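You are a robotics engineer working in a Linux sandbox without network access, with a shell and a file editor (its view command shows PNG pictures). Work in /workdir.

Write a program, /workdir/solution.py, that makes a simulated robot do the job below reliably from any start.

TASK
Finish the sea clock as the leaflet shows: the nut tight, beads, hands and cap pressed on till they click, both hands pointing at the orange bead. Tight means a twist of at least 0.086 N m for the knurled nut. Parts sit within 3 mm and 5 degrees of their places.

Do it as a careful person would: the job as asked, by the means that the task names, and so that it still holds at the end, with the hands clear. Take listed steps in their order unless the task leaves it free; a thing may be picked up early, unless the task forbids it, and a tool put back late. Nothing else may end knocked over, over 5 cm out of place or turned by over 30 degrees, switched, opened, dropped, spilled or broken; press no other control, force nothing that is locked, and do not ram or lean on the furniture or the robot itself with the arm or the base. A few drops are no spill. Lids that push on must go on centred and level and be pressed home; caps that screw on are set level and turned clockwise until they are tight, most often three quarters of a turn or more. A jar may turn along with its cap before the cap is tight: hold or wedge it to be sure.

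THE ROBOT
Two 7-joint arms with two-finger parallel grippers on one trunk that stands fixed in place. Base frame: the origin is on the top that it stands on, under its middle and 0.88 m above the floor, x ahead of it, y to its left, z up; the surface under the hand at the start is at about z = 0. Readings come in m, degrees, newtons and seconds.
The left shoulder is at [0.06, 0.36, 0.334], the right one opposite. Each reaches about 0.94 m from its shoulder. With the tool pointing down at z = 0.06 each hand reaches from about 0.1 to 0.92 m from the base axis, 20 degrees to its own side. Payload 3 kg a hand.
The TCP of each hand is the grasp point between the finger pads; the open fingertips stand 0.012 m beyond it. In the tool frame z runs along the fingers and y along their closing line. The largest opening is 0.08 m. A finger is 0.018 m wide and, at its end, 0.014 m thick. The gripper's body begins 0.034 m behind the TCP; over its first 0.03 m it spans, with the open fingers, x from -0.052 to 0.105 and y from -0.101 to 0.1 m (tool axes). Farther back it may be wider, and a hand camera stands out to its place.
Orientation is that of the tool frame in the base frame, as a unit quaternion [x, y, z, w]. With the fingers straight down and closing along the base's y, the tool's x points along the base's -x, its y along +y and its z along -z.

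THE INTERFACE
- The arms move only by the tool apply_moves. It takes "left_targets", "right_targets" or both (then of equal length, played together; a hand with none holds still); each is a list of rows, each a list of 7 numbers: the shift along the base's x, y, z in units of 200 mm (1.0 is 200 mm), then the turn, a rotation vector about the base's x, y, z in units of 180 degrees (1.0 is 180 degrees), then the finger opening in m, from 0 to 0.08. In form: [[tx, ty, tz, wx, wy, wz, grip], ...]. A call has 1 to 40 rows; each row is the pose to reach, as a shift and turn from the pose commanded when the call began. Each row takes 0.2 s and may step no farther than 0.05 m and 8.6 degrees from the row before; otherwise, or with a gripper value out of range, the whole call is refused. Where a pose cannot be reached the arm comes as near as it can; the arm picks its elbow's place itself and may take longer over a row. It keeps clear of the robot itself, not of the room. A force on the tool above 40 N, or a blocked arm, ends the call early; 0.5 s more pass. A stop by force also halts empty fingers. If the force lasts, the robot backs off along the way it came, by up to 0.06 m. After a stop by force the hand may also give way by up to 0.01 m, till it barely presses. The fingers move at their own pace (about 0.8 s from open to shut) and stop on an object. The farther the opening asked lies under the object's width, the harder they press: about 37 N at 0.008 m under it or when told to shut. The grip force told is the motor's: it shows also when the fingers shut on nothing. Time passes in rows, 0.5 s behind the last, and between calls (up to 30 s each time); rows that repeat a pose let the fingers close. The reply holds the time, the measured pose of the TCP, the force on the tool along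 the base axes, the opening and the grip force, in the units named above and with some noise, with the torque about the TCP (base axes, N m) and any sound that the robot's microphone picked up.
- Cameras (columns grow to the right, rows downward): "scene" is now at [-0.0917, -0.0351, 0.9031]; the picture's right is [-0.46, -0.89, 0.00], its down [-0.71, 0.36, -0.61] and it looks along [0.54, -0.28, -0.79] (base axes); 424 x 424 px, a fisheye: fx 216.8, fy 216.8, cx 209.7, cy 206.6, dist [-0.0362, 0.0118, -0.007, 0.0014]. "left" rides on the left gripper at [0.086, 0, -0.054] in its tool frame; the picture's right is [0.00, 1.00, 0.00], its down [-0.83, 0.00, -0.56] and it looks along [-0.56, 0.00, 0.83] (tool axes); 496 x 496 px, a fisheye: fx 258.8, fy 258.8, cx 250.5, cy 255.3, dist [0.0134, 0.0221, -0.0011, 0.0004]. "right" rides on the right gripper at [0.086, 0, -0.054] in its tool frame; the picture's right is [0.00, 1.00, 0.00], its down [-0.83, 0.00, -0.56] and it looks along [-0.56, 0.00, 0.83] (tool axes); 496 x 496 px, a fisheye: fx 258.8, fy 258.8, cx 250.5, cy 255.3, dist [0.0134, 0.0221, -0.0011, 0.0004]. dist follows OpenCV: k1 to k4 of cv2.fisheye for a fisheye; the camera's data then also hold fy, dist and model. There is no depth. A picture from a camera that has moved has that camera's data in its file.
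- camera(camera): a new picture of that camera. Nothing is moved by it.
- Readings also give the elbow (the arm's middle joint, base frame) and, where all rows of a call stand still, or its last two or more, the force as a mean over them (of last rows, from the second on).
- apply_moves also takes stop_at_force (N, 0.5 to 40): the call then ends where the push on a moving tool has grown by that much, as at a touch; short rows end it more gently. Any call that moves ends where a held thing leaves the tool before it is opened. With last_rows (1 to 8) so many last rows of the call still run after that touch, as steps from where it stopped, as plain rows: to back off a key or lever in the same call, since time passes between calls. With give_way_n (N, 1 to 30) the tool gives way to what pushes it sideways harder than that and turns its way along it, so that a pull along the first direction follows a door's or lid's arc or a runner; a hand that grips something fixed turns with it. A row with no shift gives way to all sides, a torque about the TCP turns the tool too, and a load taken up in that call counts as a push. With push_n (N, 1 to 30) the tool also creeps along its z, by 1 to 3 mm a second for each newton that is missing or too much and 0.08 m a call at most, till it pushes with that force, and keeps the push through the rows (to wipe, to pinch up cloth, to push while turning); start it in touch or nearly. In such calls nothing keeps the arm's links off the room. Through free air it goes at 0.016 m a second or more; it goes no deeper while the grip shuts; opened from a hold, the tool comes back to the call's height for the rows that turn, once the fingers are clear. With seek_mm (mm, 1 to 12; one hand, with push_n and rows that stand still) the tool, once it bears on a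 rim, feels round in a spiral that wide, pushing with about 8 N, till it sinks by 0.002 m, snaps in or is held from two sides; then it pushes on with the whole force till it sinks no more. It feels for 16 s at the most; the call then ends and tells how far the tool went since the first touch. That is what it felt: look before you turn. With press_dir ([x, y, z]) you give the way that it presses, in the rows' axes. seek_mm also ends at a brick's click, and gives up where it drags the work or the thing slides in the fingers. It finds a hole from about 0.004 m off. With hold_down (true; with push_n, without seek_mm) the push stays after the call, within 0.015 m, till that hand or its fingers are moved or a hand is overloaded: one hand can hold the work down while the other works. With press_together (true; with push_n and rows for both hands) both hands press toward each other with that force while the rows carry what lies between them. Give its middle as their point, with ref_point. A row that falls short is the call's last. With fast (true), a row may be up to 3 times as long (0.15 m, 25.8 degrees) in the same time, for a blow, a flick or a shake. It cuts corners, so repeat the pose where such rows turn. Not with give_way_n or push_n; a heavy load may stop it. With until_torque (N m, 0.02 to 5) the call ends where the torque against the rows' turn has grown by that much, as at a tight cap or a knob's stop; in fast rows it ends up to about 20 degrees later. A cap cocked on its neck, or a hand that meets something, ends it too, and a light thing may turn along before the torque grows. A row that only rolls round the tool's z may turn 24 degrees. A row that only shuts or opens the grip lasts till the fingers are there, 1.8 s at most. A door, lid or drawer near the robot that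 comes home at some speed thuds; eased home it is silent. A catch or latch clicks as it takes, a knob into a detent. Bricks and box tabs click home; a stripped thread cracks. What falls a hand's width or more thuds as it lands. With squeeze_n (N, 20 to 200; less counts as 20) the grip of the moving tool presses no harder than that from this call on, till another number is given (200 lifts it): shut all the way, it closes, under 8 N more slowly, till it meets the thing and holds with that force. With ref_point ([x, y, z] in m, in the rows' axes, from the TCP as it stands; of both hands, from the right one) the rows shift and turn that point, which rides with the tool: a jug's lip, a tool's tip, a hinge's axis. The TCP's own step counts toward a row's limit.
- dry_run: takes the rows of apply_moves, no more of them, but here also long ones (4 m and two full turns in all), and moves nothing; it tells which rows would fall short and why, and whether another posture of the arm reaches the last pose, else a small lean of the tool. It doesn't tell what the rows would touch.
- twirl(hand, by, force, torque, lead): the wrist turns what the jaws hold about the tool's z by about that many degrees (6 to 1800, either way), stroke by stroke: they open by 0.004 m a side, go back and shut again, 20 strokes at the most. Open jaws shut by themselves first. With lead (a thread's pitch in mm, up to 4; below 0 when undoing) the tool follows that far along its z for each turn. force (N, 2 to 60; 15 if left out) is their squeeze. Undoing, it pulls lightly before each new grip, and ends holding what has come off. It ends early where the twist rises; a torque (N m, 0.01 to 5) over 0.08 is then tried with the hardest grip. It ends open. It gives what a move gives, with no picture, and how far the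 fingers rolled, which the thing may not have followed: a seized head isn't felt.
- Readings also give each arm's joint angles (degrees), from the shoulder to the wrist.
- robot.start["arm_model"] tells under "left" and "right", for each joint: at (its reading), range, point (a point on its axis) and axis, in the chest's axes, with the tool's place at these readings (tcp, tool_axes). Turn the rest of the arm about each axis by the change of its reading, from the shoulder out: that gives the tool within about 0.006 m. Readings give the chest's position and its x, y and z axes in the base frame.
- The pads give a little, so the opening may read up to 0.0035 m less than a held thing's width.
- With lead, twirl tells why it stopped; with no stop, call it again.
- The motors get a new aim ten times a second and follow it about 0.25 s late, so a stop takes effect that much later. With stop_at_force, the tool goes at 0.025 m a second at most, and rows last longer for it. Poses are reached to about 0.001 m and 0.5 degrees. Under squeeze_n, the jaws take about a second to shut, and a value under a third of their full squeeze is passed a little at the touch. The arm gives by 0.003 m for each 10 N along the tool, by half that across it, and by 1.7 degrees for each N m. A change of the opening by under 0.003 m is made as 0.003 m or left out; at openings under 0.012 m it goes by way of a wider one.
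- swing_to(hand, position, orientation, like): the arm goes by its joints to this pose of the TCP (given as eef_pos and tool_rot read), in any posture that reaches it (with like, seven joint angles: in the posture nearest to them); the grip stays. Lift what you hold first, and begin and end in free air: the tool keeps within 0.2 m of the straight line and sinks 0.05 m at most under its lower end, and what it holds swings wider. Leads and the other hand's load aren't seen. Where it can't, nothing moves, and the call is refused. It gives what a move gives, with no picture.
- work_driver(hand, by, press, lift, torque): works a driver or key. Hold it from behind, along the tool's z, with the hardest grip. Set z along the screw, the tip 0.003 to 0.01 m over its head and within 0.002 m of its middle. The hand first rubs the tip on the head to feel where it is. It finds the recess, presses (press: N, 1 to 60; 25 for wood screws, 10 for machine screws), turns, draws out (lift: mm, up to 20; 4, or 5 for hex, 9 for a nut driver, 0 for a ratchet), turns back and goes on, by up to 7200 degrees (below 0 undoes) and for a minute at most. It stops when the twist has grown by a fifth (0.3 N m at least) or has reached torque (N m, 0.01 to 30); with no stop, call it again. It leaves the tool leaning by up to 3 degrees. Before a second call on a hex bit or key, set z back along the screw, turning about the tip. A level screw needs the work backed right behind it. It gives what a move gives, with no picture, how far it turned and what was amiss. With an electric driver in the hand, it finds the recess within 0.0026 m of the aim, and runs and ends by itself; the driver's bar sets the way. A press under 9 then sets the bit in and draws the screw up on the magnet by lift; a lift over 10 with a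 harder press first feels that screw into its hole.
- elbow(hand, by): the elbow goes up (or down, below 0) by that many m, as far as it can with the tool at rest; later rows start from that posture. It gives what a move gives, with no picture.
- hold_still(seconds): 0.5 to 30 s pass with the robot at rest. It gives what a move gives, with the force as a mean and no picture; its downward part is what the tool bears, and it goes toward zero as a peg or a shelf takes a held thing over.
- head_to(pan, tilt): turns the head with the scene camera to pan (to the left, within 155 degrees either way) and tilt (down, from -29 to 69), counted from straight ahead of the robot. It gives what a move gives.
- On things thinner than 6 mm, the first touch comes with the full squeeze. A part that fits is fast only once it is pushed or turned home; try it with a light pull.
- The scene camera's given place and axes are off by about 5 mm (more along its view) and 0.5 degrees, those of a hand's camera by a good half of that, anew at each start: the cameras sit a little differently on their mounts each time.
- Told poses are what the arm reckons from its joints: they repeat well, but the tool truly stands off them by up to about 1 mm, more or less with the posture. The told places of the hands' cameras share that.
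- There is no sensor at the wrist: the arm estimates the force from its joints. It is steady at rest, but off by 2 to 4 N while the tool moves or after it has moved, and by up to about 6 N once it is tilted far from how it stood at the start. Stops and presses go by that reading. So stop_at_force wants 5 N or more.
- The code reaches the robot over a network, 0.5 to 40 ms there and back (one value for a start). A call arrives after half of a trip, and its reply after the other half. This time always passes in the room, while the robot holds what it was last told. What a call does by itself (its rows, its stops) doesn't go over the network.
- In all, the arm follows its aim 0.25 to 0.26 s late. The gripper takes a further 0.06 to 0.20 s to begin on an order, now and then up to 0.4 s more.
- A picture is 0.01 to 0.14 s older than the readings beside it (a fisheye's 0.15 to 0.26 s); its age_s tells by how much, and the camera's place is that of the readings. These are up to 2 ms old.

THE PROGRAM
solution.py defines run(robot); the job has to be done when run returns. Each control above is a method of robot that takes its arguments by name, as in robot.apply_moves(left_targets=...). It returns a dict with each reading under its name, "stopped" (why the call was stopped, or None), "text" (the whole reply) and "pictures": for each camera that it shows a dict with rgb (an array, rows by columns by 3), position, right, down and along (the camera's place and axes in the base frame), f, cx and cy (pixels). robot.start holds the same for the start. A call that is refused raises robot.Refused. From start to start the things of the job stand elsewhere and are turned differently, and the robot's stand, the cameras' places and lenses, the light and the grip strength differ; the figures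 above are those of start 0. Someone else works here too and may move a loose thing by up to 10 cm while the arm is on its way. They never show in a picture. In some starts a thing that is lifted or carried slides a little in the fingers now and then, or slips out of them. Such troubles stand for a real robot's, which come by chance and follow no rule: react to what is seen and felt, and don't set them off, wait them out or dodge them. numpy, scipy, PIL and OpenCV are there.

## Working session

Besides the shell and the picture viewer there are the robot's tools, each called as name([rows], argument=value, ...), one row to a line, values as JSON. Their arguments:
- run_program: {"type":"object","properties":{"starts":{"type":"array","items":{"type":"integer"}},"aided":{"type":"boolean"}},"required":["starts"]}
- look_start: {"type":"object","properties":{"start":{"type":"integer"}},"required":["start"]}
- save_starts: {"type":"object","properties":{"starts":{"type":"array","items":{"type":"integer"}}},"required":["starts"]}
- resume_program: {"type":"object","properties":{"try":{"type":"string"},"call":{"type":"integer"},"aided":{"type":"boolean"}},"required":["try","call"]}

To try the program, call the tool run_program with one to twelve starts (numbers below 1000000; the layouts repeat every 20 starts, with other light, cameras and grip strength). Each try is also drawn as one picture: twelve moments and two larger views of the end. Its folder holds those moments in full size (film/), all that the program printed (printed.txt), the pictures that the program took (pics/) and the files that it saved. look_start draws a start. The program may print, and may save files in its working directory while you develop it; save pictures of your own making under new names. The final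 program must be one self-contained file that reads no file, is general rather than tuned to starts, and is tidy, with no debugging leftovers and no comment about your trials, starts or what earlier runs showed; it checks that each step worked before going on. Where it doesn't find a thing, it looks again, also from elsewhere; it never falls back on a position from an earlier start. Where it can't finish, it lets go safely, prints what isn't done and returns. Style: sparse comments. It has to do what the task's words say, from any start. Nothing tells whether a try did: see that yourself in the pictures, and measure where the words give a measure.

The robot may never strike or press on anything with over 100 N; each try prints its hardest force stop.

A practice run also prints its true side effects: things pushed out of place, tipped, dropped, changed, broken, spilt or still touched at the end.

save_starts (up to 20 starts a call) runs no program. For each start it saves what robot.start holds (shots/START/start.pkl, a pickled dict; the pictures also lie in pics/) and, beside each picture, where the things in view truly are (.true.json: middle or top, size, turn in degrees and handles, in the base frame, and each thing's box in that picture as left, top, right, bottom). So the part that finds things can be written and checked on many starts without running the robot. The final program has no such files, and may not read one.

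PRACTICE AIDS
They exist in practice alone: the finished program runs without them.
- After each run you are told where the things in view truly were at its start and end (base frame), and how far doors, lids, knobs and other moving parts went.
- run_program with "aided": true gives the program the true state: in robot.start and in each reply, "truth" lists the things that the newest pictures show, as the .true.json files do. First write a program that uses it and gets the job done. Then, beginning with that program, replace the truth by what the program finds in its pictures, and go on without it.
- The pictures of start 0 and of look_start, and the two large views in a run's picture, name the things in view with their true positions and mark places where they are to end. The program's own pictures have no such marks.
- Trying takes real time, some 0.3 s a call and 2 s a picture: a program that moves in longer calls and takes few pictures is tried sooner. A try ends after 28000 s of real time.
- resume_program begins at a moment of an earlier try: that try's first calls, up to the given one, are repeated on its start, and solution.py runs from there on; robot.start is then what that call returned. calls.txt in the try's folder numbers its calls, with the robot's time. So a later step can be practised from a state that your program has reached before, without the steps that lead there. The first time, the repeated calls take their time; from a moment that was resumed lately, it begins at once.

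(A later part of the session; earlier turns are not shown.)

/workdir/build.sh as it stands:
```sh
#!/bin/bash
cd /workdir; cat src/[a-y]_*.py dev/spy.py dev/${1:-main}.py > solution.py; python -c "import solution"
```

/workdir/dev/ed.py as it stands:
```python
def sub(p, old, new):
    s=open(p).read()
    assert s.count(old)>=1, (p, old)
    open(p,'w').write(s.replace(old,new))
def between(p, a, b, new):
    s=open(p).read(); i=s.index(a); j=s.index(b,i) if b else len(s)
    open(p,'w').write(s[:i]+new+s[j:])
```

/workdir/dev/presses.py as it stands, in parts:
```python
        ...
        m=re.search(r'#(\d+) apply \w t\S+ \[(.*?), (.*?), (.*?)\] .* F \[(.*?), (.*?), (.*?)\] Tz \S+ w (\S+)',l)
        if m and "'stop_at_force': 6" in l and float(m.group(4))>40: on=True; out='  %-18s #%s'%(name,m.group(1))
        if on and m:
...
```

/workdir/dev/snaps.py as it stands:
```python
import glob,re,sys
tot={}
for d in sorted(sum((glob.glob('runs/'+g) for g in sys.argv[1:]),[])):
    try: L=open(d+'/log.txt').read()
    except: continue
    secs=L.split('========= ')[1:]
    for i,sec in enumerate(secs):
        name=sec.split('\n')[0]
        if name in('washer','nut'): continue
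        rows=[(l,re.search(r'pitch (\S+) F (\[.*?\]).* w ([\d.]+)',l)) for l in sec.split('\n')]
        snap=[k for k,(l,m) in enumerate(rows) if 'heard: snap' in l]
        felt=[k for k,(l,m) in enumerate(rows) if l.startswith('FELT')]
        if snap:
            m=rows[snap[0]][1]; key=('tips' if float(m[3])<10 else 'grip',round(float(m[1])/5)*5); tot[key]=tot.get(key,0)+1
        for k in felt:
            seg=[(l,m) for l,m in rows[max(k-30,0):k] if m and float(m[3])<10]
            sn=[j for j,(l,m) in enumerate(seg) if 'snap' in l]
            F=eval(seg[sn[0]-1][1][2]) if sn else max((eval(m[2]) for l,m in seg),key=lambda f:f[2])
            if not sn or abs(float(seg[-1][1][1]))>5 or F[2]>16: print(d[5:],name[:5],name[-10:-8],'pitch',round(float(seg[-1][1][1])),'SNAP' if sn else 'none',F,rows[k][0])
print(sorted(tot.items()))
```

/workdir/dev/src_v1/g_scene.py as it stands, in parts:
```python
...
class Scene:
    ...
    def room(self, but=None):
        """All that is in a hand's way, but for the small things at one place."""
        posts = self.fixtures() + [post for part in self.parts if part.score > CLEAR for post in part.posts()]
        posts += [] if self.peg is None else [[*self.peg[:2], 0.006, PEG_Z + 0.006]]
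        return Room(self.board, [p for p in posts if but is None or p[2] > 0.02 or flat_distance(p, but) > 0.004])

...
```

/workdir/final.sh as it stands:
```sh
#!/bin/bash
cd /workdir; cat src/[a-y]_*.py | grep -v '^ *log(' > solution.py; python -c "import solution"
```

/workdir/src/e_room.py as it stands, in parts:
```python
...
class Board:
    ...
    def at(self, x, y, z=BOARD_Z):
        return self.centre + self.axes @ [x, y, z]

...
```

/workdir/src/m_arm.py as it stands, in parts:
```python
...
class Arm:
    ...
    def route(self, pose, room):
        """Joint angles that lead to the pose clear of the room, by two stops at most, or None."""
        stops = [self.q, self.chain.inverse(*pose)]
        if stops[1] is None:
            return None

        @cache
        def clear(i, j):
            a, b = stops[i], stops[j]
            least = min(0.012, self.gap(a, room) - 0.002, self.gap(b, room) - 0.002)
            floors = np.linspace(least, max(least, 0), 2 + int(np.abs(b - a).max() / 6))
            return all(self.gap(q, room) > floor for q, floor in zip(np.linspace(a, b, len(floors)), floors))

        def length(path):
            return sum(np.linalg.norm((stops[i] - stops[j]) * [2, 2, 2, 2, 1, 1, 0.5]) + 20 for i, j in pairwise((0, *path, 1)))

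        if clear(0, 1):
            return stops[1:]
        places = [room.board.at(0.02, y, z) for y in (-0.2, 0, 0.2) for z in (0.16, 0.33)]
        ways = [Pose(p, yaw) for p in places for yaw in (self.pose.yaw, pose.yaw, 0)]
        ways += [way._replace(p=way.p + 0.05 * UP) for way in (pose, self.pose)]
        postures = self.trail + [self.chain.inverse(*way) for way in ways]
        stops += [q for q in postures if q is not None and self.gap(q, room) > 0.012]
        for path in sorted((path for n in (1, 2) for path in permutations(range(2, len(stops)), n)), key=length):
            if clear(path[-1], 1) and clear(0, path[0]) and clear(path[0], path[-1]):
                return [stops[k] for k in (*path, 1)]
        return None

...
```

View /workdir/runs/055_start139/film.png

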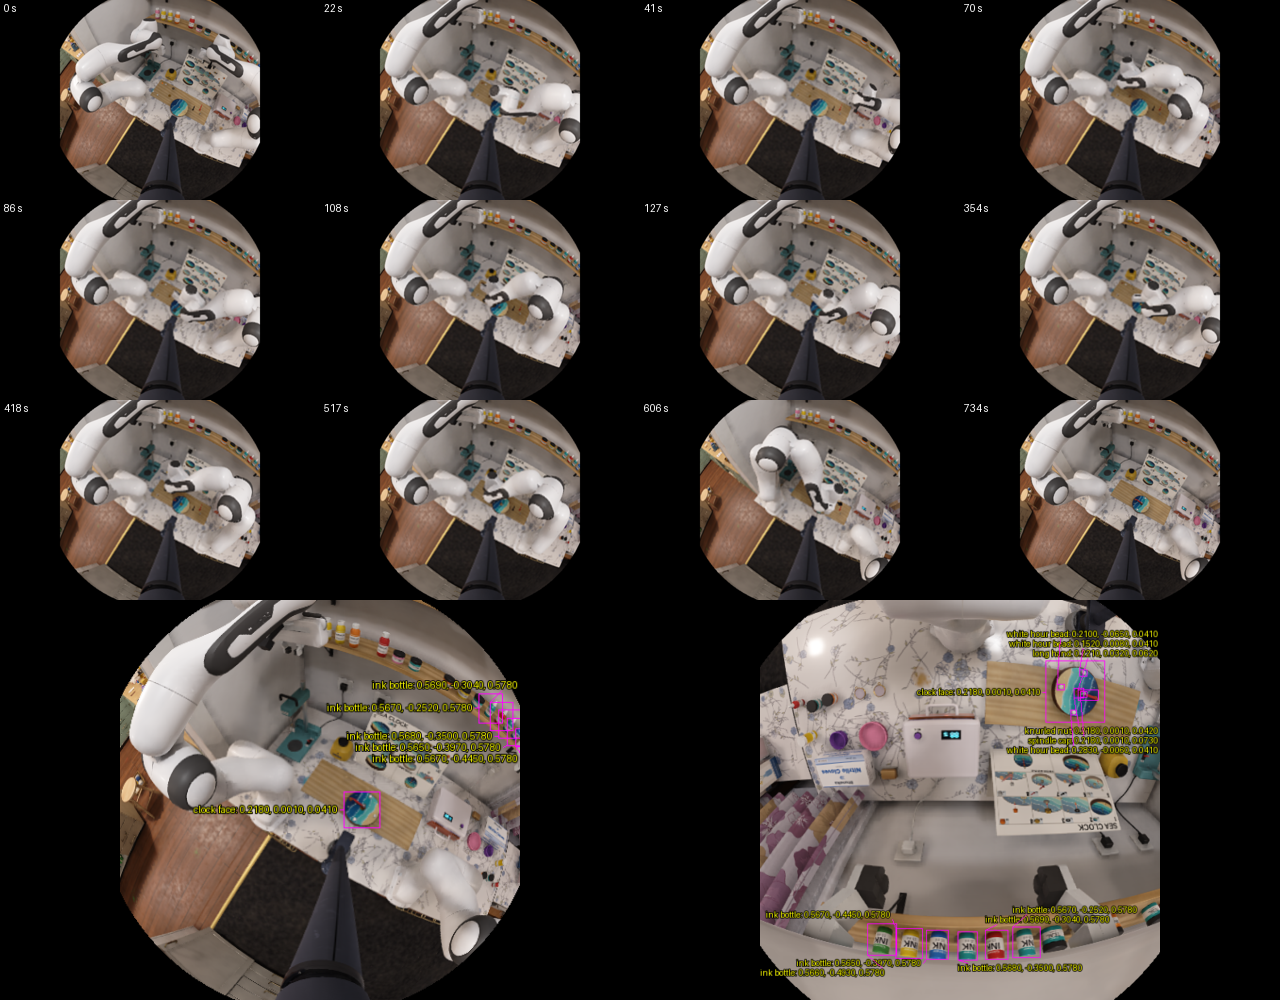

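```bash
cd /workdir && sed -n 205,290p runs/055_start130/log.txt | grep -v " camera " | sed "s/'stop_at_force'/saf/; s/   #/#/; s/ apply / /; s/ pitch / p/; s/ yaw / y/; s/, /,/g" | cut -c1-200 | sed -n '1,14p;38,75p'; echo; grep -H " dry " runs/04[0-8]*/log.txt | cut -c1-210 | sed 's/runs\///; s/log.txt//' | head -20
```

```text
#179 r t292/367 [257.7,306.9,60.4] y-225.2 p0.3 F [0.4,0.4,-0.3] Tz -0.01 w 31.9  
#180 r t293/368 [256.7,306.4,115.1] y-225.0 p0.3 F [0.6,0.0,-1.6] Tz -0.3 w 31.9  
TRACK [257.01 307.14  35.3 ] -176.87 [0.1 0.1 0.1 0.2 0.1 0.3 0.1 0. ]
SEAT nut 0.56 5.6
#182 r t295/371 [256.7,306.5,115.0] y-225.0 p0.3 F [0.5,0.1,-1.4] Tz -0.27 w 35.0  
#183 r t296/371 [257.2,307.3,115.0] y-225.0 p0.3 F [0.4,-0.3,-0.8] Tz -0.26 w 35.0  
#184 r t297/372 [257.3,307.8,76.0] y-225.2 p0.3 F [0.6,-0.2,-0.6] Tz -0.02 w 35.0  
#185 r t298/373 [257.5,307.6,59.9] y-225.2 p0.3 F [-0.2,-0.1,-0.3] Tz 0.09 w 35.0 {saf: 7} 
#186 r t299/375 [257.5,307.5,59.8] y-225.2 p0.3 F [-0.2,-0.7,-0.5] Tz 0.06 w 21.7 {'squeeze_n': 60} 
#187 twirl r t362/478 [257.9,306.5,57.9] y-245.3 p0.3 F [0.4,-0.3,-0.7] Tz -0.2 w 34.2 {'by': 900,'torque': 0.06,'force': 15,'lead': 1.0} ['fingers rolled: 440.0','strokes: 7']
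#188 twirl r t428/588 [258.4,306.4,55.8] y-245.3 p0.3 F [0.3,0.5,0.0] Tz -0.19 w 37.2 {'by': 900,'torque': 0.06,'force': 15,'lead': 1.0} ['fingers rolled: 600.0','strokes: 7']
#189 twirl r t495/715 [258.3,306.2,53.4] y-245.2 p-0.7 F [-0.6,-0.2,-1.8] Tz -0.25 w 36.1 {'by': 900,'torque': 0.06,'force': 15,'lead': 1.0} ['fingers rolled: 900.0','strokes: 6']
#190 twirl r t528/788 [258.0,306.3,52.8] y-84.4 p0.1 F [0.4,0.6,-1.0] Tz -0.22 w 35.0 {'by': 900,'torque': 0.06,'force': 15,'lead': 1.0} ['fingers rolled: 194.0','strokes: 4','stopped: the twist at th
STEADY [0. 0. 0.]
SEAT nut 0.56 0.1
#209 swing r t554/832 [295.0,289.6,175.9] y-208.2 p6.1 F [0.7,1.0,-0.4] Tz -0.14 w 33.8  
#210 swing_to r REFUSED it found no way there; nothing moved [0.305 0.29  0.33 ]
#211 dry right hand would fall short: row 31,32 (row 31: the arm would meet the other arm; short by 0.004 m and 2.0 degrees; no clear posture reaches the last pose from here; it does with the tool tur
SETBACK nut the arm does not get there
#212 r t554/833 [295.2,289.6,175.9] y-208.1 p6.1 F [0.7,1.0,-0.3] Tz -0.14 w 33.8  
#213 r t556/834 [295.2,289.6,175.8] y-208.1 p6.1 F [0.7,1.1,-0.3] Tz -0.15 w 79.4  
#214 swing_to r REFUSED it found no way there; nothing moved [0.19  0.246 0.115]
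#216 r t562/839 [191.0,246.1,115.3] y-195.2 p0.2 F [1.2,0.4,-1.4] Tz -0.12 w 79.4  
TRACK [257.44 306.03  35.3 ] -169.4 [0.2 0.1 0.2 0.5 0.1 0.3 0.  0.1]
SEAT nut 0.59 -0.3
#218 r t564/842 [190.9,246.1,115.0] y-195.2 p0.2 F [1.3,0.4,-1.5] Tz -0.12 w 34.2  
#219 swing r t566/843 [296.2,289.5,175.9] y-208.3 p6.0 F [0.1,0.6,-0.8] Tz -0.16 w 34.2  
#220 swing r t570/846 [257.6,306.1,115.0] y14.8 p14.9 F [-0.1,1.4,-0.7] Tz -0.12 w 34.2  
TRACK [258.24 306.92  35.3 ] -169.36 [0.  0.  0.2 0.1]
#223 r t570/848 [258.4,306.9,115.2] y14.9 p14.9 F [-0.4,0.7,-0.3] Tz -0.19 w 34.2  
#224 r t572/849 [258.2,307.1,70.9] y15.0 p15.0 F [0.9,1.1,-0.3] Tz -0.06 w 34.2  
#225 r t573/850 [258.0,307.2,54.0] y14.9 p15.1 F [-0.5,0.3,-0.2] Tz 0.0 w 34.2 {saf: 7} 
#226 r t574/852 [258.0,307.1,54.2] y14.9 p15.1 F [0.5,-0.1,0.0] Tz 0.0 w 22.8 {'squeeze_n': 60} 
#227 twirl r t586/875 [258.1,307.3,54.2] y5.3 p14.7 F [0.3,0.3,-0.3] Tz -0.17 w 36.1 {'by': 900,'torque': 0.06,'force': 15,'lead': 1.0} ['fingers rolled: 2.0','strokes: 2','stopped: the twist at the w
STEADY [0. 0. 0.]
#228 twirl r t598/900 [258.0,307.6,54.2] y2.6 p14.8 F [0.3,0.8,-0.3] Tz -0.19 w 35.0 {'by': 24,'torque': 0.14,'force': 15,'lead': 1.0} ['fingers rolled: 1.0','strokes: 2','stopped: the twist at the wr
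#229 r t599/902 [258.0,307.6,54.2] y2.6 p14.8 F [0.3,0.7,-0.3] Tz -0.19 w 31.9  
#230 r t601/903 [257.7,307.2,115.0] y2.6 p14.7 F [-0.2,0.8,-1.3] Tz -0.27 w 31.9  
#231 r t602/905 [257.7,307.3,114.8] y2.6 p14.8 F [-0.2,0.7,-1.3] Tz -0.28 w 12.2  
#232 swing r t604/906 [253.8,304.4,115.4] y30.2 p14.9 F [0.2,1.4,-1.6] Tz -0.08 w 12.2  
TRACK [258.08 307.21  35.3 ] -174.62 [0.  0.2 0.1 0.2 0.1]
#235 r t604/908 [253.5,304.5,115.4] y30.0 p15.0 F [0.1,1.4,-1.7] Tz -0.07 w 12.2  
#236 r t606/909 [253.4,304.6,75.1] y30.0 p15.0 F [0.2,1.7,-0.2] Tz 0.0 w 12.2  
#237 r t608/911 [253.4,304.5,60.3] y30.0 p14.9 F [0.0,-0.3,0.7] Tz -0.08 w 12.2 {saf: 6} 
#238 r t609/913 [253.4,304.5,60.3] y30.0 p14.9 F [-0.7,-2.4,3.8] Tz -0.1 w 12.2  
#239 r t610/915 [253.3,304.5,60.3] y30.0 p14.8 F [0.0,-0.6,4.8] Tz -0.09 w 12.2  
#240 r t610/917 [253.3,304.5,60.2] y30.0 p14.7 F [-0.5,-1.7,6.9] Tz -0.08 w 12.2  
#241 r t611/919 [253.4,304.4,60.2] y30.0 p14.6 F [-0.9,1.2,7.4] Tz -0.07 w 11.8  
#242 r t612/921 [253.4,304.4,60.2] y30.0 p14.6 F [-1.4,0.1,9.4] Tz -0.07 w 11.8  
#243 r t612/923 [253.3,304.2,60.8] y30.0 p15.0 F [0.4,1.3,0.0] Tz -0.12 w 12.2  
FELT -1.0
#244 r t614/924 [253.5,304.6,65.0] y30.0 p14.9 F [0.7,1.6,-0.4] Tz -0.24 w 12.2  

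042_start59/:   #265 dry right hand would fall short: row 29, 30, 31, 32 (row 29: the arm would meet the robot's body; short by 0.004 m and 151.0 degrees; another posture of the arm reaches the last
042_start70/:   #317 dry right hand would fall short: row 31, 32 (row 31: the arm would meet the other arm; short by 0.005 m and 3.0 degrees; no clear posture reaches the last pose from here; it doe
```

```bash
cd /workdir && python - <<'E'
import sys; sys.path.insert(0,'dev')
from ed import *
sub('src/m_arm.py',"""        places = [room.board.at(0.02, y, z) for y in (-0.2, 0, 0.2) for z in (0.16, 0.33)]
""","""        places = [room.board.at(0.02, y, 0.16) for y in (-0.2, 0, 0.2)] + [np.array([0.3, y, 0.33]) for y in (-0.15, 0, 0.15)]
""")
E
./build.sh
```

```text
(no output)
```

run_program(starts=[150,124,128,131,134,137], aided=true)

```text
start 150: the program ran to its end; ended at 1576 s after 786 calls; force stops 0; side effects: none; picture: runs/056_start150/film.png
truly, at the start (base frame, m): clock face middle [0.257, 0.307, 0.041], turned 93.0 degrees; washer middle [0.353, 0.425, 0.019], turned -90.0 degrees; knurled nut middle [0.297, 0.425, 0.014], turned -90.0 degrees; short hand middle [0.202, 0.154, 0.014], turned -67.0 degrees; long hand middle [0.291, 0.103, 0.014], turned 151.0 degrees; spindle cap middle [0.222, 0.051, 0.015], turned 11.0 degrees; orange hour bead middle [0.368, 0.559, 0.015], turned 77.0 degrees; white hour bead middle [0.34, 0.508, 0.015], turned 34.0 degrees; white hour bead middle [0.171, 0.57, 0.007], turned 126.0 degrees; white hour bead middle [0.279, 0.512, 0.015], turned 64.0 degrees; ink bottle middle [0.569, -0.003, 0.578], turned -58.0 degrees; ink bottle middle [0.567, 0.048, 0.578], turned -100.0 degrees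; ink bottle middle [0.568, -0.05, 0.578], turned -110.0 degrees; ink bottle middle [0.565, -0.097, 0.578], turned -108.0 degrees; paint shaker rubber cup middle [0.453, 0.53, 0.082], slid to -0.0 (shut 0.0, open 0.004); ink bottle middle [0.567, -0.145, 0.578], turned -112.0 degrees
truly, at the end (base frame, m): clock face middle [0.251, 0.306, 0.041], turned 97.0 degrees; knurled nut middle [0.251, 0.306, 0.042], turned -104.0 degrees; short hand middle [0.232, 0.303, 0.052], turned 97.0 degrees; long hand middle [0.22, 0.302, 0.062], turned 97.0 degrees; spindle cap middle [0.251, 0.306, 0.073], turned 146.0 degrees; orange hour bead middle [0.186, 0.297, 0.041], turned -81.0 degrees; white hour bead middle [0.317, 0.314, 0.041], turned 64.0 degrees; white hour bead middle [0.259, 0.24, 0.041], turned 97.0 degrees; white hour bead middle [0.243, 0.371, 0.041], turned 173.0 degrees; ink bottle middle [0.567, -0.193, 0.578], turned -91.0 degrees; ink bottle middle [0.567, -0.145, 0.578], turned -112.0 degrees; ink bottle middle [0.565, -0.097, 0.578], turned -108.0 degrees; ink bottle middle [0.568, -0.05, 0.578], turned -110.0 degrees; ink bottle middle [0.567, 0.048, 0.578], turned -100.0 degrees; ink bottle middle [0.569, -0.003, 0.578], turned -58.0 degrees
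truly, parts that move: paint shaker rubber cup slides from 0 (shut) to 4 (open) mm: -0 at the start, -0 to -0 on the way, -0 at the end; ultraviolet lamp start button slides from 0 (shut) to 3 (open) mm: -0 at the start, -0 to -0 on the way, -0 at the end; ultraviolet lamp tray slides from 0 (shut) to 130 (open) mm: 0 at the start, 0 to 0 on the way, 0 at the end; resin stirrer power switch turns from 0 (shut) to 40 (open) degrees: -0 at the start, -0 to -0 on the way, -0 at the end; resin stirrer head slides from 0 (shut) to 110 (open) mm: 0 at the start, 0 to 0 on the way, 0 at the end; resin stirrer paddle turns from 0 (shut) to 360 (open) degrees: 0 at the start, 0 to 0 on the way, 0 at the end
white bead at 6 o'clock: it is no longer there
The clock is finished.

start 124: the program ran to its end; ended at 904 s after 521 calls; force stops 0; side effects: none; picture: runs/056_start124/film.png
truly, at the start (base frame, m): clock face middle [0.23, -0.007, 0.041], turned -21.0 degrees; washer middle [0.353, 0.125, 0.019], turned -90.0 degrees; knurled nut middle [0.276, 0.14, 0.014], turned -19.0 degrees; short hand middle [0.178, -0.172, 0.014], turned 49.0 degrees; long hand middle [0.228, -0.22, 0.014], turned 87.0 degrees; spindle cap middle [0.177, -0.304, 0.006], turned -74.0 degrees; orange hour bead middle [0.307, 0.289, 0.006], turned 107.0 degrees; white hour bead middle [0.333, 0.18, 0.015], turned 168.0 degrees; white hour bead middle [0.195, 0.275, 0.015], turned -167.0 degrees; white hour bead middle [0.202, 0.194, 0.015], turned 98.0 degrees; resin stirrer head middle [0.396, 0.45, 0.299], slid to 0.0 (shut 0.0, open 0.11); resin stirrer paddle middle [0.348, 0.45, 0.184], turned to 0.0 degrees (shut 0.0, open 360.0); sea clock leaflet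 middle [0.53, -0.081, 0.133], turned -90.0 degrees; resin stirrer plug middle [0.673, 0.35, 0.24], turned -90.0 degrees; paint shaker plug middle [0.673, 0.15, 0.24], turned -90.0 degrees; ink bottle middle [0.567, -0.252, 0.578], turned -100.0 degrees
truly, at the end (base frame, m): clock face middle [0.241, -0.006, 0.041], turned -24.0 degrees; knurled nut middle [0.241, -0.006, 0.042], turned -34.0 degrees; short hand middle [0.249, 0.011, 0.052], turned -25.0 degrees; long hand middle [0.253, 0.022, 0.062], turned -23.0 degrees; spindle cap middle [0.241, -0.006, 0.073], turned 75.0 degrees; orange hour bead middle [0.268, 0.054, 0.041], turned 104.0 degrees; white hour bead middle [0.301, -0.033, 0.041], turned 144.0 degrees; white hour bead middle [0.181, 0.02, 0.041], turned -153.0 degrees; white hour bead middle [0.214, -0.067, 0.041], turned 17.0 degrees; ink bottle middle [0.565, -0.397, 0.578], turned -108.0 degrees; ink bottle middle [0.568, -0.35, 0.578], turned -110.0 degrees; ink bottle middle [0.569, -0.303, 0.578], turned -58.0 degrees; ink bottle middle [0.567, -0.445, 0.578], turned -112.0 degrees; ink bottle middle [0.567, -0.252, 0.578], turned -100.0 degrees; ink bottle middle [0.567, -0.493, 0.578], turned -91.0 degrees; resin stirrer head middle [0.396, 0.45, 0.299], slid to 0.0 (shut 0.0, open 0.11)
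truly, parts that move: resin stirrer head slides from 0 (shut) to 110 (open) mm: 0 at the start, 0 to 0 on the way, 0 at the end; resin stirrer paddle turns from 0 (shut) to 360 (open) degrees: 0 at the start, 0 to 0 on the way, 0 at the end; paint shaker rubber cup slides from 0 (shut) to 4 (open) mm: -0 at the start, -0 to -0 on the way, -0 at the end; resin stirrer power switch turns from 0 (shut) to 40 (open) degrees: -0 at the start, -0 to -0 on the way, -0 at the end; resin bench first stack first drawer slides from 0 (shut) to 380 (open) mm: 0 at the start, 0 to 0 on the way, 0 at the end; ultraviolet lamp tray slides from 0 (shut) to 130 (open) mm: 0 at the start, 0 to 0 on the way, 0 at the end; ultraviolet lamp start button slides from 0 (shut) to 3 (open) mm: -0 at the start, -0 to -0 on the way, -0 at the end
white bead at 6 o'clock: it is no longer there
The clock is finished.

start 128: the program ran to its end; ended at 970 s after 559 calls; force stops 0; side effects: none; picture: runs/056_start128/film.png
truly, at the start (base frame, m): clock face middle [0.282, -0.018, 0.041], turned 76.0 degrees; washer middle [0.353, 0.125, 0.019], turned -90.0 degrees; knurled nut middle [0.297, 0.125, 0.014], turned -90.0 degrees; short hand middle [0.2, -0.156, 0.014], turned -102.0 degrees; long hand middle [0.269, -0.185, 0.014], turned 5.0 degrees; spindle cap middle [0.211, -0.279, 0.015], turned -61.0 degrees; orange hour bead middle [0.353, 0.245, 0.015], turned -90.0 degrees; white hour bead middle [0.345, 0.21, 0.015], turned 155.0 degrees; white hour bead middle [0.25, 0.315, 0.007], turned -7.0 degrees; white hour bead middle [0.211, 0.192, 0.015], turned 47.0 degrees; resin stirrer head middle [0.396, 0.45, 0.299], slid to 0.0 (shut 0.0, open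 0.11); resin stirrer paddle middle [0.348, 0.45, 0.184], turned to 0.0 degrees (shut 0.0, open 360.0); sea clock leaflet middle [0.497, -0.07, 0.133], turned -90.0 degrees; paint shaker rubber cup middle [0.453, 0.23, 0.082], slid to -0.0 (shut 0.0, open 0.004); paint shaker middle [0.453, 0.23, 0.035], turned -90.0 degrees; resin stirrer plug middle [0.673, 0.35, 0.24], turned -90.0 degrees
truly, at the end (base frame, m): clock face middle [0.283, -0.017, 0.041], turned 77.0 degrees; knurled nut middle [0.283, -0.017, 0.042], turned -49.0 degrees; short hand middle [0.265, -0.012, 0.052], turned 76.0 degrees; long hand middle [0.253, -0.01, 0.062], turned 77.0 degrees; spindle cap middle [0.283, -0.017, 0.073], turned 91.0 degrees; orange hour bead middle [0.219, -0.002, 0.041], turned -25.0 degrees; white hour bead middle [0.298, 0.048, 0.041], turned -70.0 degrees; white hour bead middle [0.268, -0.081, 0.041], turned -20.0 degrees; white hour bead middle [0.348, -0.032, 0.041], turned 87.0 degrees; ink bottle middle [0.568, -0.35, 0.578], turned -110.0 degrees; ink bottle middle [0.565, -0.397, 0.578], turned -108.0 degrees; ink bottle middle [0.569, -0.304, 0.578], turned -58.0 degrees; ink bottle middle [0.567, -0.445, 0.578], turned -112.0 degrees; ink bottle middle [0.567, -0.252, 0.578], turned -100.0 degrees; ink bottle middle [0.566, -0.493, 0.578], turned -91.0 degrees; resin stirrer head middle [0.396, 0.45, 0.299], slid to 0.0 (shut 0.0, open 0.11)
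truly, parts that move: resin stirrer head slides from 0 (shut) to 110 (open) mm: 0 at the start, 0 to 0 on the way, 0 at the end; resin stirrer paddle turns from 0 (shut) to 360 (open) degrees: 0 at the start, 0 to 0 on the way, 0 at the end; paint shaker rubber cup slides from 0 (shut) to 4 (open) mm: -0 at the start, -0 to -0 on the way, -0 at the end; resin stirrer power switch turns from 0 (shut) to 40 (open) degrees: -0 at the start, -0 to -0 on the way, -0 at the end; resin bench first stack first drawer slides from 0 (shut) to 380 (open) mm: 0 at the start, 0 to 0 on the way, 0 at the end; ultraviolet lamp tray slides from 0 (shut) to 130 (open) mm: 0 at the start, 0 to 0 on the way, 0 at the end; ultraviolet lamp start button slides from 0 (shut) to 3 (open) mm: -0 at the start, -0 to -0 on the way, -0 at the end
The clock is finished.

start 131: the program ran to its end; ended at 934 s after 554 calls; force stops 0; side effects: none; picture: runs/056_start131/film.png
truly, at the start (base frame, m): clock face middle [0.249, 0.002, 0.041], turned -83.0 degrees; washer middle [0.353, 0.125, 0.019], turned -90.0 degrees; knurled nut middle [0.297, 0.125, 0.014], turned -90.0 degrees; short hand middle [0.19, -0.143, 0.018], turned -108.0 degrees; long hand middle [0.319, -0.191, 0.014], turned 38.0 degrees; spindle cap middle [0.21, -0.226, 0.015], turned -72.0 degrees; orange hour bead middle [0.36, 0.293, 0.007], turned 164.0 degrees; white hour bead middle [0.347, 0.165, 0.015], turned 33.0 degrees; white hour bead middle [0.225, 0.222, 0.015], turned -169.0 degrees; white hour bead middle [0.259, 0.206, 0.015], turned 37.0 degrees; resin stirrer head middle [0.396, 0.45, 0.299], slid to 0.0 (shut 0.0, open 0.11); resin stirrer plug middle [0.673,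 0.35, 0.24], turned -90.0 degrees; sea clock leaflet middle [0.505, -0.081, 0.133], turned -90.0 degrees; resin stirrer paddle middle [0.348, 0.45, 0.184], turned to 0.0 degrees (shut 0.0, open 360.0); paint shaker plug middle [0.673, 0.15, 0.24], turned -90.0 degrees; paint shaker rubber cup middle [0.453, 0.23, 0.082], slid to -0.0 (shut 0.0, open 0.004)
truly, at the end (base frame, m): clock face middle [0.251, -0.002, 0.041], turned -83.0 degrees; knurled nut middle [0.251, -0.002, 0.042], turned -108.0 degrees; short hand middle [0.27, 0.0, 0.052], turned -83.0 degrees; long hand middle [0.282, 0.002, 0.062], turned -83.0 degrees; spindle cap middle [0.251, -0.002, 0.073], turned -92.0 degrees; orange hour bead middle [0.317, 0.006, 0.041], turned -135.0 degrees; white hour bead middle [0.243, 0.064, 0.041], turned 152.0 degrees; white hour bead middle [0.186, -0.01, 0.041], turned 121.0 degrees; white hour bead middle [0.259, -0.067, 0.041], turned -127.0 degrees; ink bottle middle [0.565, -0.397, 0.578], turned -108.0 degrees; ink bottle middle [0.568, -0.35, 0.578], turned -110.0 degrees; ink bottle middle [0.569, -0.303, 0.578], turned -58.0 degrees; ink bottle middle [0.567, -0.445, 0.578], turned -112.0 degrees; ink bottle middle [0.567, -0.252, 0.578], turned -100.0 degrees; resin stirrer head middle [0.396, 0.45, 0.299], slid to 0.0 (shut 0.0, open 0.11); resin stirrer paddle middle [0.348, 0.45, 0.184], turned to 0.0 degrees (shut 0.0, open 360.0)
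truly, parts that move: resin stirrer head slides from 0 (shut) to 110 (open) mm: 0 at the start, 0 to 0 on the way, 0 at the end; resin stirrer paddle turns from 0 (shut) to 360 (open) degrees: 0 at the start, 0 to 0 on the way, 0 at the end; paint shaker rubber cup slides from 0 (shut) to 4 (open) mm: -0 at the start, -0 to -0 on the way, -0 at the end; resin bench first stack first drawer slides from 0 (shut) to 380 (open) mm: 0 at the start, 0 to 0 on the way, 0 at the end; resin stirrer power switch turns from 0 (shut) to 40 (open) degrees: -0 at the start, -0 to -0 on the way, -0 at the end; ultraviolet lamp tray slides from 0 (shut) to 130 (open) mm: 0 at the start, 0 to 0 on the way, 0 at the end; ultraviolet lamp start button slides from 0 (shut) to 3 (open) mm: -0 at the start, -0 to -0 on the way, -0 at the end
The clock is finished.

start 134: the program ran to its end; ended at 791 s after 463 calls; force stops 0; side effects: none; picture: runs/056_start134/film.png
truly, at the start (base frame, m): clock face middle [0.245, -0.002, 0.041], turned -176.0 degrees; washer middle [0.345, 0.125, 0.019], turned -90.0 degrees; knurled nut middle [0.275, 0.151, 0.014], turned 80.0 degrees; short hand middle [0.216, -0.179, 0.014], turned -111.0 degrees; long hand middle [0.317, -0.195, 0.014], turned -90.0 degrees; orange hour bead middle [0.363, 0.268, 0.015], turned 42.0 degrees; white hour bead middle [0.345, 0.187, 0.015], turned -90.0 degrees; white hour bead middle [0.199, 0.239, 0.015], turned 24.0 degrees; white hour bead middle [0.254, 0.207, 0.015], turned 100.0 degrees; resin stirrer head middle [0.396, 0.45, 0.299], slid to 0.0 (shut 0.0, open 0.11); resin stirrer plug middle [0.673, 0.35, 0.24], turned -90.0 degrees; sea clock leaflet middle [0.509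, -0.069, 0.133], turned -95.0 degrees; resin stirrer paddle middle [0.348, 0.45, 0.184], turned to 0.0 degrees (shut 0.0, open 360.0); paint shaker rubber cup middle [0.453, 0.23, 0.082], slid to -0.0 (shut 0.0, open 0.004); paint shaker plug middle [0.673, 0.15, 0.24], turned -90.0 degrees; paint shaker middle [0.453, 0.23, 0.035], turned -90.0 degrees
truly, at the end (base frame, m): clock face middle [0.243, -0.003, 0.041], turned -173.0 degrees; knurled nut middle [0.243, -0.003, 0.042], turned 73.0 degrees; short hand middle [0.246, -0.022, 0.052], turned -173.0 degrees; long hand middle [0.247, -0.034, 0.062], turned -174.0 degrees; spindle cap middle [0.243, -0.003, 0.073], turned -131.0 degrees; orange hour bead middle [0.251, -0.069, 0.041], turned -6.0 degrees; white hour bead middle [0.309, 0.005, 0.041], turned -40.0 degrees; white hour bead middle [0.236, 0.063, 0.041], turned 40.0 degrees; white hour bead middle [0.178, -0.01, 0.041], turned 44.0 degrees; ink bottle middle [0.568, -0.35, 0.578], turned -110.0 degrees; ink bottle middle [0.565, -0.397, 0.578], turned -108.0 degrees; ink bottle middle [0.569, -0.303, 0.578], turned -58.0 degrees; ink bottle middle [0.567, -0.252, 0.578], turned -100.0 degrees; ink bottle middle [0.567, -0.493, 0.578], turned -91.0 degrees; resin stirrer head middle [0.396, 0.45, 0.299], slid to 0.0 (shut 0.0, open 0.11); resin stirrer paddle middle [0.348, 0.45, 0.184], turned to 0.0 degrees (shut 0.0, open 360.0)
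truly, parts that move: resin stirrer head slides from 0 (shut) to 110 (open) mm: 0 at the start, 0 to 0 on the way, 0 at the end; resin stirrer paddle turns from 0 (shut) to 360 (open) degrees: 0 at the start, 0 to 0 on the way, 0 at the end; paint shaker rubber cup slides from 0 (shut) to 4 (open) mm: -0 at the start, -0 to -0 on the way, -0 at the end; resin stirrer power switch turns from 0 (shut) to 40 (open) degrees: -0 at the start, -0 to -0 on the way, -0 at the end; resin bench first stack first drawer slides from 0 (shut) to 380 (open) mm: 0 at the start, 0 to 0 on the way, 0 at the end; ultraviolet lamp tray slides from 0 (shut) to 130 (open) mm: 0 at the start, 0 to 0 on the way, 0 at the end; ultraviolet lamp start button slides from 0 (shut) to 3 (open) mm: -0 at the start, -0 to -0 on the way, -0 at the end
cap: it is no longer there
The clock is finished.

start 137: the program ran to its end; ended at 843 s after 481 calls; force stops 0; side effects: none; picture: runs/056_start137/film.png
truly, at the start (base frame, m): clock face middle [0.282, 0.053, 0.041], turned -89.0 degrees; washer middle [0.344, 0.189, 0.019], turned -89.0 degrees; knurled nut middle [0.266, 0.172, 0.014], turned -126.0 degrees; short hand middle [0.289, -0.069, 0.014], turned 120.0 degrees; long hand middle [0.323, -0.131, 0.014], turned -89.0 degrees; spindle cap middle [0.182, -0.152, 0.015], turned -98.0 degrees; orange hour bead middle [0.342, 0.309, 0.015], turned -89.0 degrees; white hour bead middle [0.331, 0.247, 0.015], turned 13.0 degrees; white hour bead middle [0.248, 0.333, 0.015], turned -19.0 degrees; white hour bead middle [0.217, 0.278, 0.015], turned 93.0 degrees; resin stirrer head middle [0.396, 0.5, 0.299], slid to 0.0 (shut 0.0, open 0.11); sea clock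 leaflet middle [0.522, -0.016, 0.133], turned -91.0 degrees; resin stirrer paddle middle [0.348, 0.5, 0.184], turned to 0.0 degrees (shut 0.0, open 360.0); paint shaker plug middle [0.673, 0.2, 0.24], turned -90.0 degrees; paint shaker rubber cup middle [0.453, 0.28, 0.082], slid to -0.0 (shut 0.0, open 0.004); paint shaker cord middle [0.627, 0.217, 0.062]
truly, at the end (base frame, m): clock face middle [0.282, 0.05, 0.041], turned -91.0 degrees; knurled nut middle [0.282, 0.05, 0.042], turned -83.0 degrees; short hand middle [0.301, 0.05, 0.052], turned -91.0 degrees; long hand middle [0.313, 0.049, 0.062], turned -92.0 degrees; spindle cap middle [0.282, 0.05, 0.073], turned -83.0 degrees; orange hour bead middle [0.348, 0.049, 0.041], turned 144.0 degrees; white hour bead middle [0.216, 0.051, 0.041], turned -65.0 degrees; white hour bead middle [0.283, 0.116, 0.041], turned 80.0 degrees; white hour bead middle [0.281, -0.016, 0.041], turned -173.0 degrees; ink bottle middle [0.565, -0.347, 0.578], turned -108.0 degrees; ink bottle middle [0.567, -0.395, 0.578], turned -112.0 degrees; ink bottle middle [0.568, -0.3, 0.578], turned -110.0 degrees; ink bottle middle [0.567, -0.443, 0.578], turned -91.0 degrees; ink bottle middle [0.569, -0.253, 0.578], turned -58.0 degrees; ink bottle middle [0.567, -0.202, 0.578], turned -100.0 degrees; resin stirrer head middle [0.396, 0.5, 0.299], slid to 0.0 (shut 0.0, open 0.11)
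truly, parts that move: resin stirrer head slides from 0 (shut) to 110 (open) mm: 0 at the start, 0 to 0 on the way, 0 at the end; resin stirrer paddle turns from 0 (shut) to 360 (open) degrees: 0 at the start, 0 to 0 on the way, 0 at the end; paint shaker rubber cup slides from 0 (shut) to 4 (open) mm: -0 at the start, -0 to -0 on the way, -0 at the end; resin stirrer power switch turns from 0 (shut) to 40 (open) degrees: -0 at the start, -0 to -0 on the way, -0 at the end; resin bench first stack first drawer slides from 0 (shut) to 380 (open) mm: 0 at the start, 0 to 0 on the way, 0 at the end; ultraviolet lamp tray slides from 0 (shut) to 130 (open) mm: 0 at the start, 0 to 0 on the way, 0 at the end; ultraviolet lamp start button slides from 0 (shut) to 3 (open) mm: -0 at the start, -0 to -0 on the way, -0 at the end
white bead at 3 o'clock: it is no longer there
The clock is finished.
```

```bash
cd /workdir; for r in runs/056_*; do echo $r snaps $(grep -c "heard: snap" $r/log.txt) twirls $(grep -c " twirl " $r/log.txt) dry $(grep -c " dry " $r/log.txt) stops $(grep -c "stops so far" $r/log.txt) $(grep "^END" $r/log.txt); done; python dev/snaps.py '056_*'; grep -h "hardest press\|leant" runs/05[56]_*/log.txt | head -3; grep -h " twirl .*'by': 24" runs/05[56]_*/log.txt | sed 's/.*lead.: 1.0}//' | cut -c1-120
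```

```text
runs/056_start124 snaps 7 twirls 4 dry 0 stops 0 END 54.252074847 1174.9645578861237
runs/056_start128 snaps 7 twirls 4 dry 0 stops 0 END 61.406211375 1214.3995678424835
runs/056_start131 snaps 7 twirls 4 dry 0 stops 0 END 54.152211066 1255.6662156581879
runs/056_start134 snaps 7 twirls 4 dry 0 stops 0 END 35.365578093 1100.652358531952
runs/056_start137 snaps 7 twirls 4 dry 0 stops 0 END 48.638636022 1146.2676508426666
runs/056_start150 snaps 7 twirls 8 dry 0 stops 0 END 117.747247964 1997.1890811920166
[(('grip', -25), 1), (('grip', 0), 35), (('grip', 15), 1), (('tips', 0), 5)]
 ['fingers rolled: 1.0', 'strokes: 2', 'stopped: the twist at the wrist rose to the torque asked for']
 ['fingers rolled: 2.0', 'strokes: 2', 'stopped: the twist at the wrist rose to the torque asked for']
 ['fingers rolled: 1.0', 'strokes: 2', 'stopped: the twist at the wrist rose to the torque asked for']
 ['fingers rolled: 9.0', 'strokes: 2', 'stopped: the twist at the wrist rose to the torque asked for']
 ['fingers rolled: 9.0', 'strokes: 2', 'stopped: the twist at the wrist rose to the torque asked for']
 ['fingers rolled: 9.0', 'strokes: 2', 'stopped: the twist at the wrist rose to the torque asked for']
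 ['fingers rolled: 10.0', 'strokes: 2', 'stopped: the twist at the wrist rose to the torque asked for']
 ['fingers rolled: 1.0', 'strokes: 2', 'stopped: the twist at the wrist rose to the torque asked for']
 ['fingers rolled: 9.0', 'strokes: 2', 'stopped: the twist at the wrist rose to the torque asked for']
 ['fingers rolled: 24.0', 'strokes: 1']
 ['fingers rolled: 1.0', 'strokes: 2', 'stopped: the twist at the wrist rose to the torque asked for']
```

```bash
cd /workdir && ./final.sh && wc -l solution.py && md5sum solution.py && grep -n "log(\|open(.*'[rw]\|pickle\|truth" solution.py; awk 'length>130' solution.py | wc -l; grep -n "#" solution.py | cut -c1-170; python -m pyflakes solution.py 2>&1 | head; cat src/b_view.py
```

```text
1592 solution.py
e54be62890c45c15e49916517efa147b  solution.py
76:    logs = np.log(rgb + 8)
136:                value = np.log(rgb.max(-1) + 8)
698:            light = blur(np.log(view.sample(points).mean(-1) + 8), 0.9)
0
318:# Room left to the things round the board, in its axes.
319:# Boxes: x from, x to, y from, y to, height, rise along x. Posts: x, y, radius, height.
525:# On level ground a part stands, or lies on its side or its shoulder; against an edge it may lean any way.
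753:GIVE = 0.0003  # m for each newton along the tool; half of that across it
950:# A hand's hub is eight-sided: it keeps its direction in the fingers only when it is taken by its flats.
1293:LOOSE = {WASHER: 0.003, NUT: 0.006}  # m over its seat at which a part that is no push fit is let go
1294:TWIST = 0.14  # N m
1327:        # Glare can hide a part from close by: one that is found again where it was missed is there.
python3.13: No module named pyflakes


WOOD = (0.18, 0.34, 4.7)


def blur(image, sigma):
    return cv2.GaussianBlur(np.float32(image), (0, 0), sigma)


def tones(rgb):
    """Red over green, green over blue and brightness, as logarithms."""
    logs = np.log(rgb + 8)
    return np.stack([logs[..., 0] - logs[..., 1], logs[..., 1] - logs[..., 2], logs[..., 1]], -1)


class View:
    """A fisheye picture and its camera's pose, corrected by what is known of the mount."""

    def __init__(self, picture, mount, hidden=(), wood=WOOD):
        self.rgb = np.asarray(picture['rgb'], np.float32)
        U, _, Vt = np.linalg.svd(np.column_stack([picture['right'], picture['down'], picture['along']]))
        self.told_R, self.told_eye = U @ Vt, np.array(picture['position'], float)
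        self.f = np.array([picture['f'], picture['fy']])
        self.centre = np.array([picture['cx'], picture['cy']])
        self.dist, self.colours = np.array(picture['dist']), {}
        self.correct(mount)
        rows, columns = np.indices(self.rgb.shape[:2])
        free = np.uint8((np.hypot(columns - self.centre[0], rows - self.centre[1]) < 280) & (rows < self.centre[1] + 140))
        for points in hidden:
            cv2.fillConvexPoly(free, cv2.convexHull(np.int32(self.project(points))), 0)
        self.free = cv2.erode(free, np.ones((17, 17)), borderValue=0)
        tone, self.wood = tones(self.rgb[:320:4, ::4]).reshape(-1, 3), wood
        for _ in range(2):
            wooden = (np.abs(tone - self.wood) < [0.12, 0.14, 0.9]).all(1)
            self.wood = np.median(tone[wooden], axis=0) if wooden.sum() > 200 else self.wood

    def correct(self, mount):
        """The mount holds the camera's shift and turn on the hand, and the error in the arm's height."""
        self.eye = self.told_eye + self.told_R @ mount[:3] + mount[6] * UP
        self.R = self.told_R @ cv2.Rodrigues(np.array(mount[3:6]))[0]

    def bend(self, t):
        k, s = self.dist, t * t
        return t * (1 + s * (k[0] + s * (k[1] + s * (k[2] + s * k[3]))))

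    def project(self, points):
        q = (np.asarray(points) - self.eye) @ self.R
        r = np.hypot(q[..., 0], q[..., 1]) + 1e-12
        return q[..., :2] * (self.bend(np.arctan2(r, q[..., 2])) / r)[..., None] * self.f + self.centre

    def shows(self, points):
        """Whether the points lie in the picture, clear of the hand."""
        column, row = np.moveaxis(np.clip(self.project(points), 0, len(self.free) - 1).astype(int), -1, 0)
        return self.free[row, column] > 0

    def sample(self, points, image=None):
        px = self.project(points).astype(np.float32)
        px = px.reshape(-1, px.shape[-2], 2)
        out = cv2.remap(self.rgb if image is None else image, px, None, cv2.INTER_LINEAR)
        return out.reshape(np.shape(points)[:-1] + out.shape[2:])

    def alike(self, colour):
        """From 0 to 1, how much each pixel is of that colour; the board's wood tells the light's cast."""
        if colour not in self.colours:
            rgb = blur(self.rgb, 0.6)
            tone = tones(rgb) - self.wood
            tint = tone[..., 0] + 0.14 + 1j * (tone[..., 1] + 0.3)
            strength, hue = np.abs(tint), np.angle(tint, deg=True)
            if colour == 'pale':
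                image = ramp(strength, 0.27, 0.08) * ramp(tone[..., 2], -0.8, -0.3)
            elif colour == 'black':
                value = np.log(rgb.max(-1) + 8)
                image = ramp(strength, 0.4, 0.18) * ramp(ndimage.grey_closing(value, 51) - value, 0.25, 0.8)
            elif colour == 'red':
                image = ramp(tint.real - 0.8 * tint.imag, 0.1, 0.55) * ramp(hue, 36, 26)
            elif colour == 'orange':
                image = ramp(tint.real - 0.42 * tint.imag, 0.04, 0.19) * ramp(hue, 18, 32) * ramp(strength, 0.15, 0.4)
            else:
                image = ramp(strength, 0.45, 0.85) * ramp(hue, 58, 68) * ramp(hue, 110, 95)
            self.colours[colour] = np.float32(image)
        return self.colours[colour]


def grid(centre, half_x, half_y, step):
    """Points of a level patch; rows run along x and columns along y."""
    x, y = (np.arange(-round(h / step), round(h / step) + 1) * step for h in (half_x, half_y))
    return np.stack(np.broadcast_arrays(centre[0] + x[:, None], centre[1] + y[None, :], centre[2]), -1)
```

```bash
cd /workdir && grep " twirl \|SEAT nut\|FELT" runs/056_start150/log.txt | sed "s/{.*}//; s/   #/#/" | cut -c1-200 | head -14; grep -h -B12 "FELT" runs/056_start1[23]*/log.txt | grep -B1 "heard: snap" | grep -v "^--\|heard" | cut -c1-120; sed -n '/^    def pick/,/^    def let_go/p' solution.py | head -5; sed -n '/^    def lower/,/^    def look_at_seat/p' solution.py
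```

```text
SEAT nut 0.56 5.3
#189 twirl r t372/475 [257.3, 307.8, 58.6] yaw -245.4 pitch -0.2 F [0.3, 0.5, 0.6] Tz 0.02 w 36.9  ['fingers rolled: 440.0', 'strokes: 7']
#190 twirl r t435/563 [257.4, 307.8, 57.3] yaw -245.9 pitch -0.8 F [-1.1, 1.3, -0.1] Tz 0.06 w 35.1  ['fingers rolled: 420.0', 'strokes: 7']
#191 twirl r t501/663 [257.0, 309.2, 54.5] yaw -245.8 pitch -1.0 F [-0.1, -1.0, 0.2] Tz 0.02 w 36.7  ['fingers rolled: 420.0', 'strokes: 7']
#192 twirl r t566/766 [256.6, 308.1, 53.9] yaw -246.0 pitch -0.7 F [0.0, 1.5, 0.5] Tz 0.1 w 37.2  ['fingers rolled: 420.0', 'strokes: 7']
#193 twirl r t628/872 [256.8, 306.4, 54.7] yaw -245.8 pitch -0.1 F [1.0, -0.4, 0.1] Tz 0.2 w 35.4  ['fingers rolled: 420.0', 'strokes: 7']
#194 twirl r t640/890 [257.3, 306.4, 54.7] yaw -208.8 pitch 0.4 F [-0.7, -1.7, -0.3] Tz 0.0 w 37.2  ['fingers rolled: 24.0', 'strokes: 1']
SEAT nut 0.55 0.9
#209 twirl r t678/937 [256.4, 308.3, 54.8] yaw -184.2 pitch -0.2 F [-0.2, -0.4, 0.1] Tz -0.05 w 36.9  ['fingers rolled: 11.0', 'strokes: 2', 'stopped: the twist at the wrist rose to the torque asked f
#210 twirl r t690/956 [256.5, 308.3, 54.6] yaw -184.6 pitch -0.2 F [-0.7, 1.1, -0.7] Tz 0.07 w 35.9  ['fingers rolled: 1.0', 'strokes: 2', 'stopped: the twist at the wrist rose to the torque asked for
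FELT 0.4
SEAT nut 0.55 1.0
   #551 apply l t961/1206 [283.9, -16.8, 92.4] yaw 0.2 pitch -0.3 F [-2.2, 2.6, 14.6] Tz -0.01 w 0.0  
   #240 apply r t538/774 [237.6, 62.3, 60.1] yaw -239.8 pitch -0.3 F [0.4, -1.5, 10.8] Tz 0.03 w 0.0  
   #285 apply r t589/839 [310.4, 3.5, 60.4] yaw 30.1 pitch 0.1 F [1.4, 0.5, 1.4] Tz 0.0 w 0.0 {'stop_at_force': 6} ['sto
   #455 apply l t782/1092 [244.6, -3.5, 92.3] yaw -0.1 pitch 0.1 F [-1.3, 1.3, 14.6] Tz 0.03 w 0.0  
   #473 apply l t834/1137 [282.2, 49.6, 92.2] yaw 0.1 pitch -0.1 F [-3.9, 1.9, 16.0] Tz 0.09 w 0.0  
    def pick(self, plan):
        self.watch.use(plan.arm)
        arm, grasp, scene = plan.arm, plan.grasp, self.scene
        part, p = grasp.part, grasp.pose.p
        arm.open(grasp.opening)
    def lower(self, seat, home):
        """Feels the held part down its pin, presses it as hard as the grip safely can if it is a push fit, and lets go."""
        arm, loose = self.arm, home[2] + LOOSE.get(seat.kind, 0.0018)
        arm.touch(at_height(home, loose))
        if seat.kind.blade and not arm.clicked:
            self.point_blade(seat)
        stuck = loose + (0.004 if seat.kind is NUT else 0.0015)
        for options in ({}, {'seek_mm': 3}, {'seek_mm': 3}):
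            if arm.pos[2] > stuck:
                arm.push(**options)
        if not arm.clicked:
            if flat_distance(arm.pos, home) > 0.004:
                self.watch.track(arm.look(), 0.012, 12)
            astray = flat_distance(self.held.carried(arm), seat.foot(self.scene.clock)) > 0.006
            if astray or arm.pos[2] > max(stuck, home[2] + max(seat.top - seat.rise - 0.003, 0.004)):
                raise Setback('it does not find its pin')
        if seat.kind not in LOOSE and arm.pos[2] < stuck:
            arm.press(13, home[2] - 0.0018)
        self.let_go()

    def stand_over(self, seat, rise, opening, tips=False):
        """Goes above a part on its seat, with the clock fitted afresh; gives the grasp that would take it."""
        pitch, yaws = self.planner.stances(seat, tips)
        arm, scene = next(iter(yaws)), self.scene

        def grasp():
            part = Part(seat.kind, 1, seat.centre(scene.clock) + rise * UP)
            return Grasp(part, yaws[arm][0], pitch, tips * tip_shift(pitch), FACE_Z)

        self.watch.use(arm)
        arm.open(opening)
        if flat_distance(arm.aim, grasp().pose.p) > 0.002 or np.abs(arm.aim_R - attitude(yaws[arm][0], pitch)).max() > 0.02:
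            self.go_over(grasp().pose)
            if not self.watch.track(arm.look()):
                self.watch.find_clock()
                self.go_over(grasp().pose)
        arm.move(at_height(grasp().pose.p, TRAVEL_Z))
        return grasp()

    def take_again(self, seat, rise):
        grasp = self.stand_over(seat, rise, 2 * seat.kind.radius + 0.01)
        self.arm.move(grasp.pose.p + 0.016 * UP)
        self.arm.touch(grasp.pose.p, 7, 0.003)
        self.held = grasp
        if not self.arm.shut(60):
            raise Setback('the fingers shut on nothing')
        return grasp.pose.p - rise * UP

    def press(self, seat, rise, force):
        """Presses on the part with the fingertips, which straddle the spindle; tells whether it feels home."""
        grasp = self.stand_over(seat, rise, 0.012 if seat.kind is NUT else 0.008 if seat.kind.blade else 0.0, tips=True)
        top = seat.centre(self.scene.clock)[2] + seat.kind.height / 2 + tip_depth(grasp.pose.pitch)
        self.arm.move(at_height(grasp.pose.p, top + max(rise, 0.002) + 0.008), step=0.012)
        self.arm.touch(at_height(grasp.pose.p, top - 0.002))
        felt = self.arm.press(force, top - 0.005)
        self.arm.lift(top + 0.003, step=0.001)
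        self.arm.lift(TRAVEL_Z, step=0.008)
        return felt is not None and felt < top + 0.002

    def steady_clock(self):
        """Draws the clock by its nut until its pins are over the board, so that it does not tip when they are pressed on."""
        arm, scene = self.arm, self.scene
        clock = Clock(at_height(arm.pos, FACE_Z), scene.clock.noon)
        shift = scene.board.way_in(np.array([seat.foot(clock) for seat in SEATS]), 0.006)
        far = np.linalg.norm(shift)
        if far > 0.003 and arm.shut(60):
            arm.touch(arm.aim + shift * min(1, 0.035 / far), 15, 0.003)
        scene.clock = Clock(at_height(arm.pos, FACE_Z), clock.noon)

    def screw(self, seat, rise):
        """Runs the nut down its thread and tightens it; tells whether it took the twist and sits on the washer."""
        self.take_again(seat, rise)
        for _ in range(5):
            if self.arm.twirl(900, torque=0.06)['stopped']:
                break
        self.steady_clock()
        tight = 'torque' in (self.arm.twirl(24, torque=TWIST)['stopped'] or '')
        self.let_go()
        return tight and self.press(seat, 0.006, 8)

    def look_at_seat(self, seat):
```

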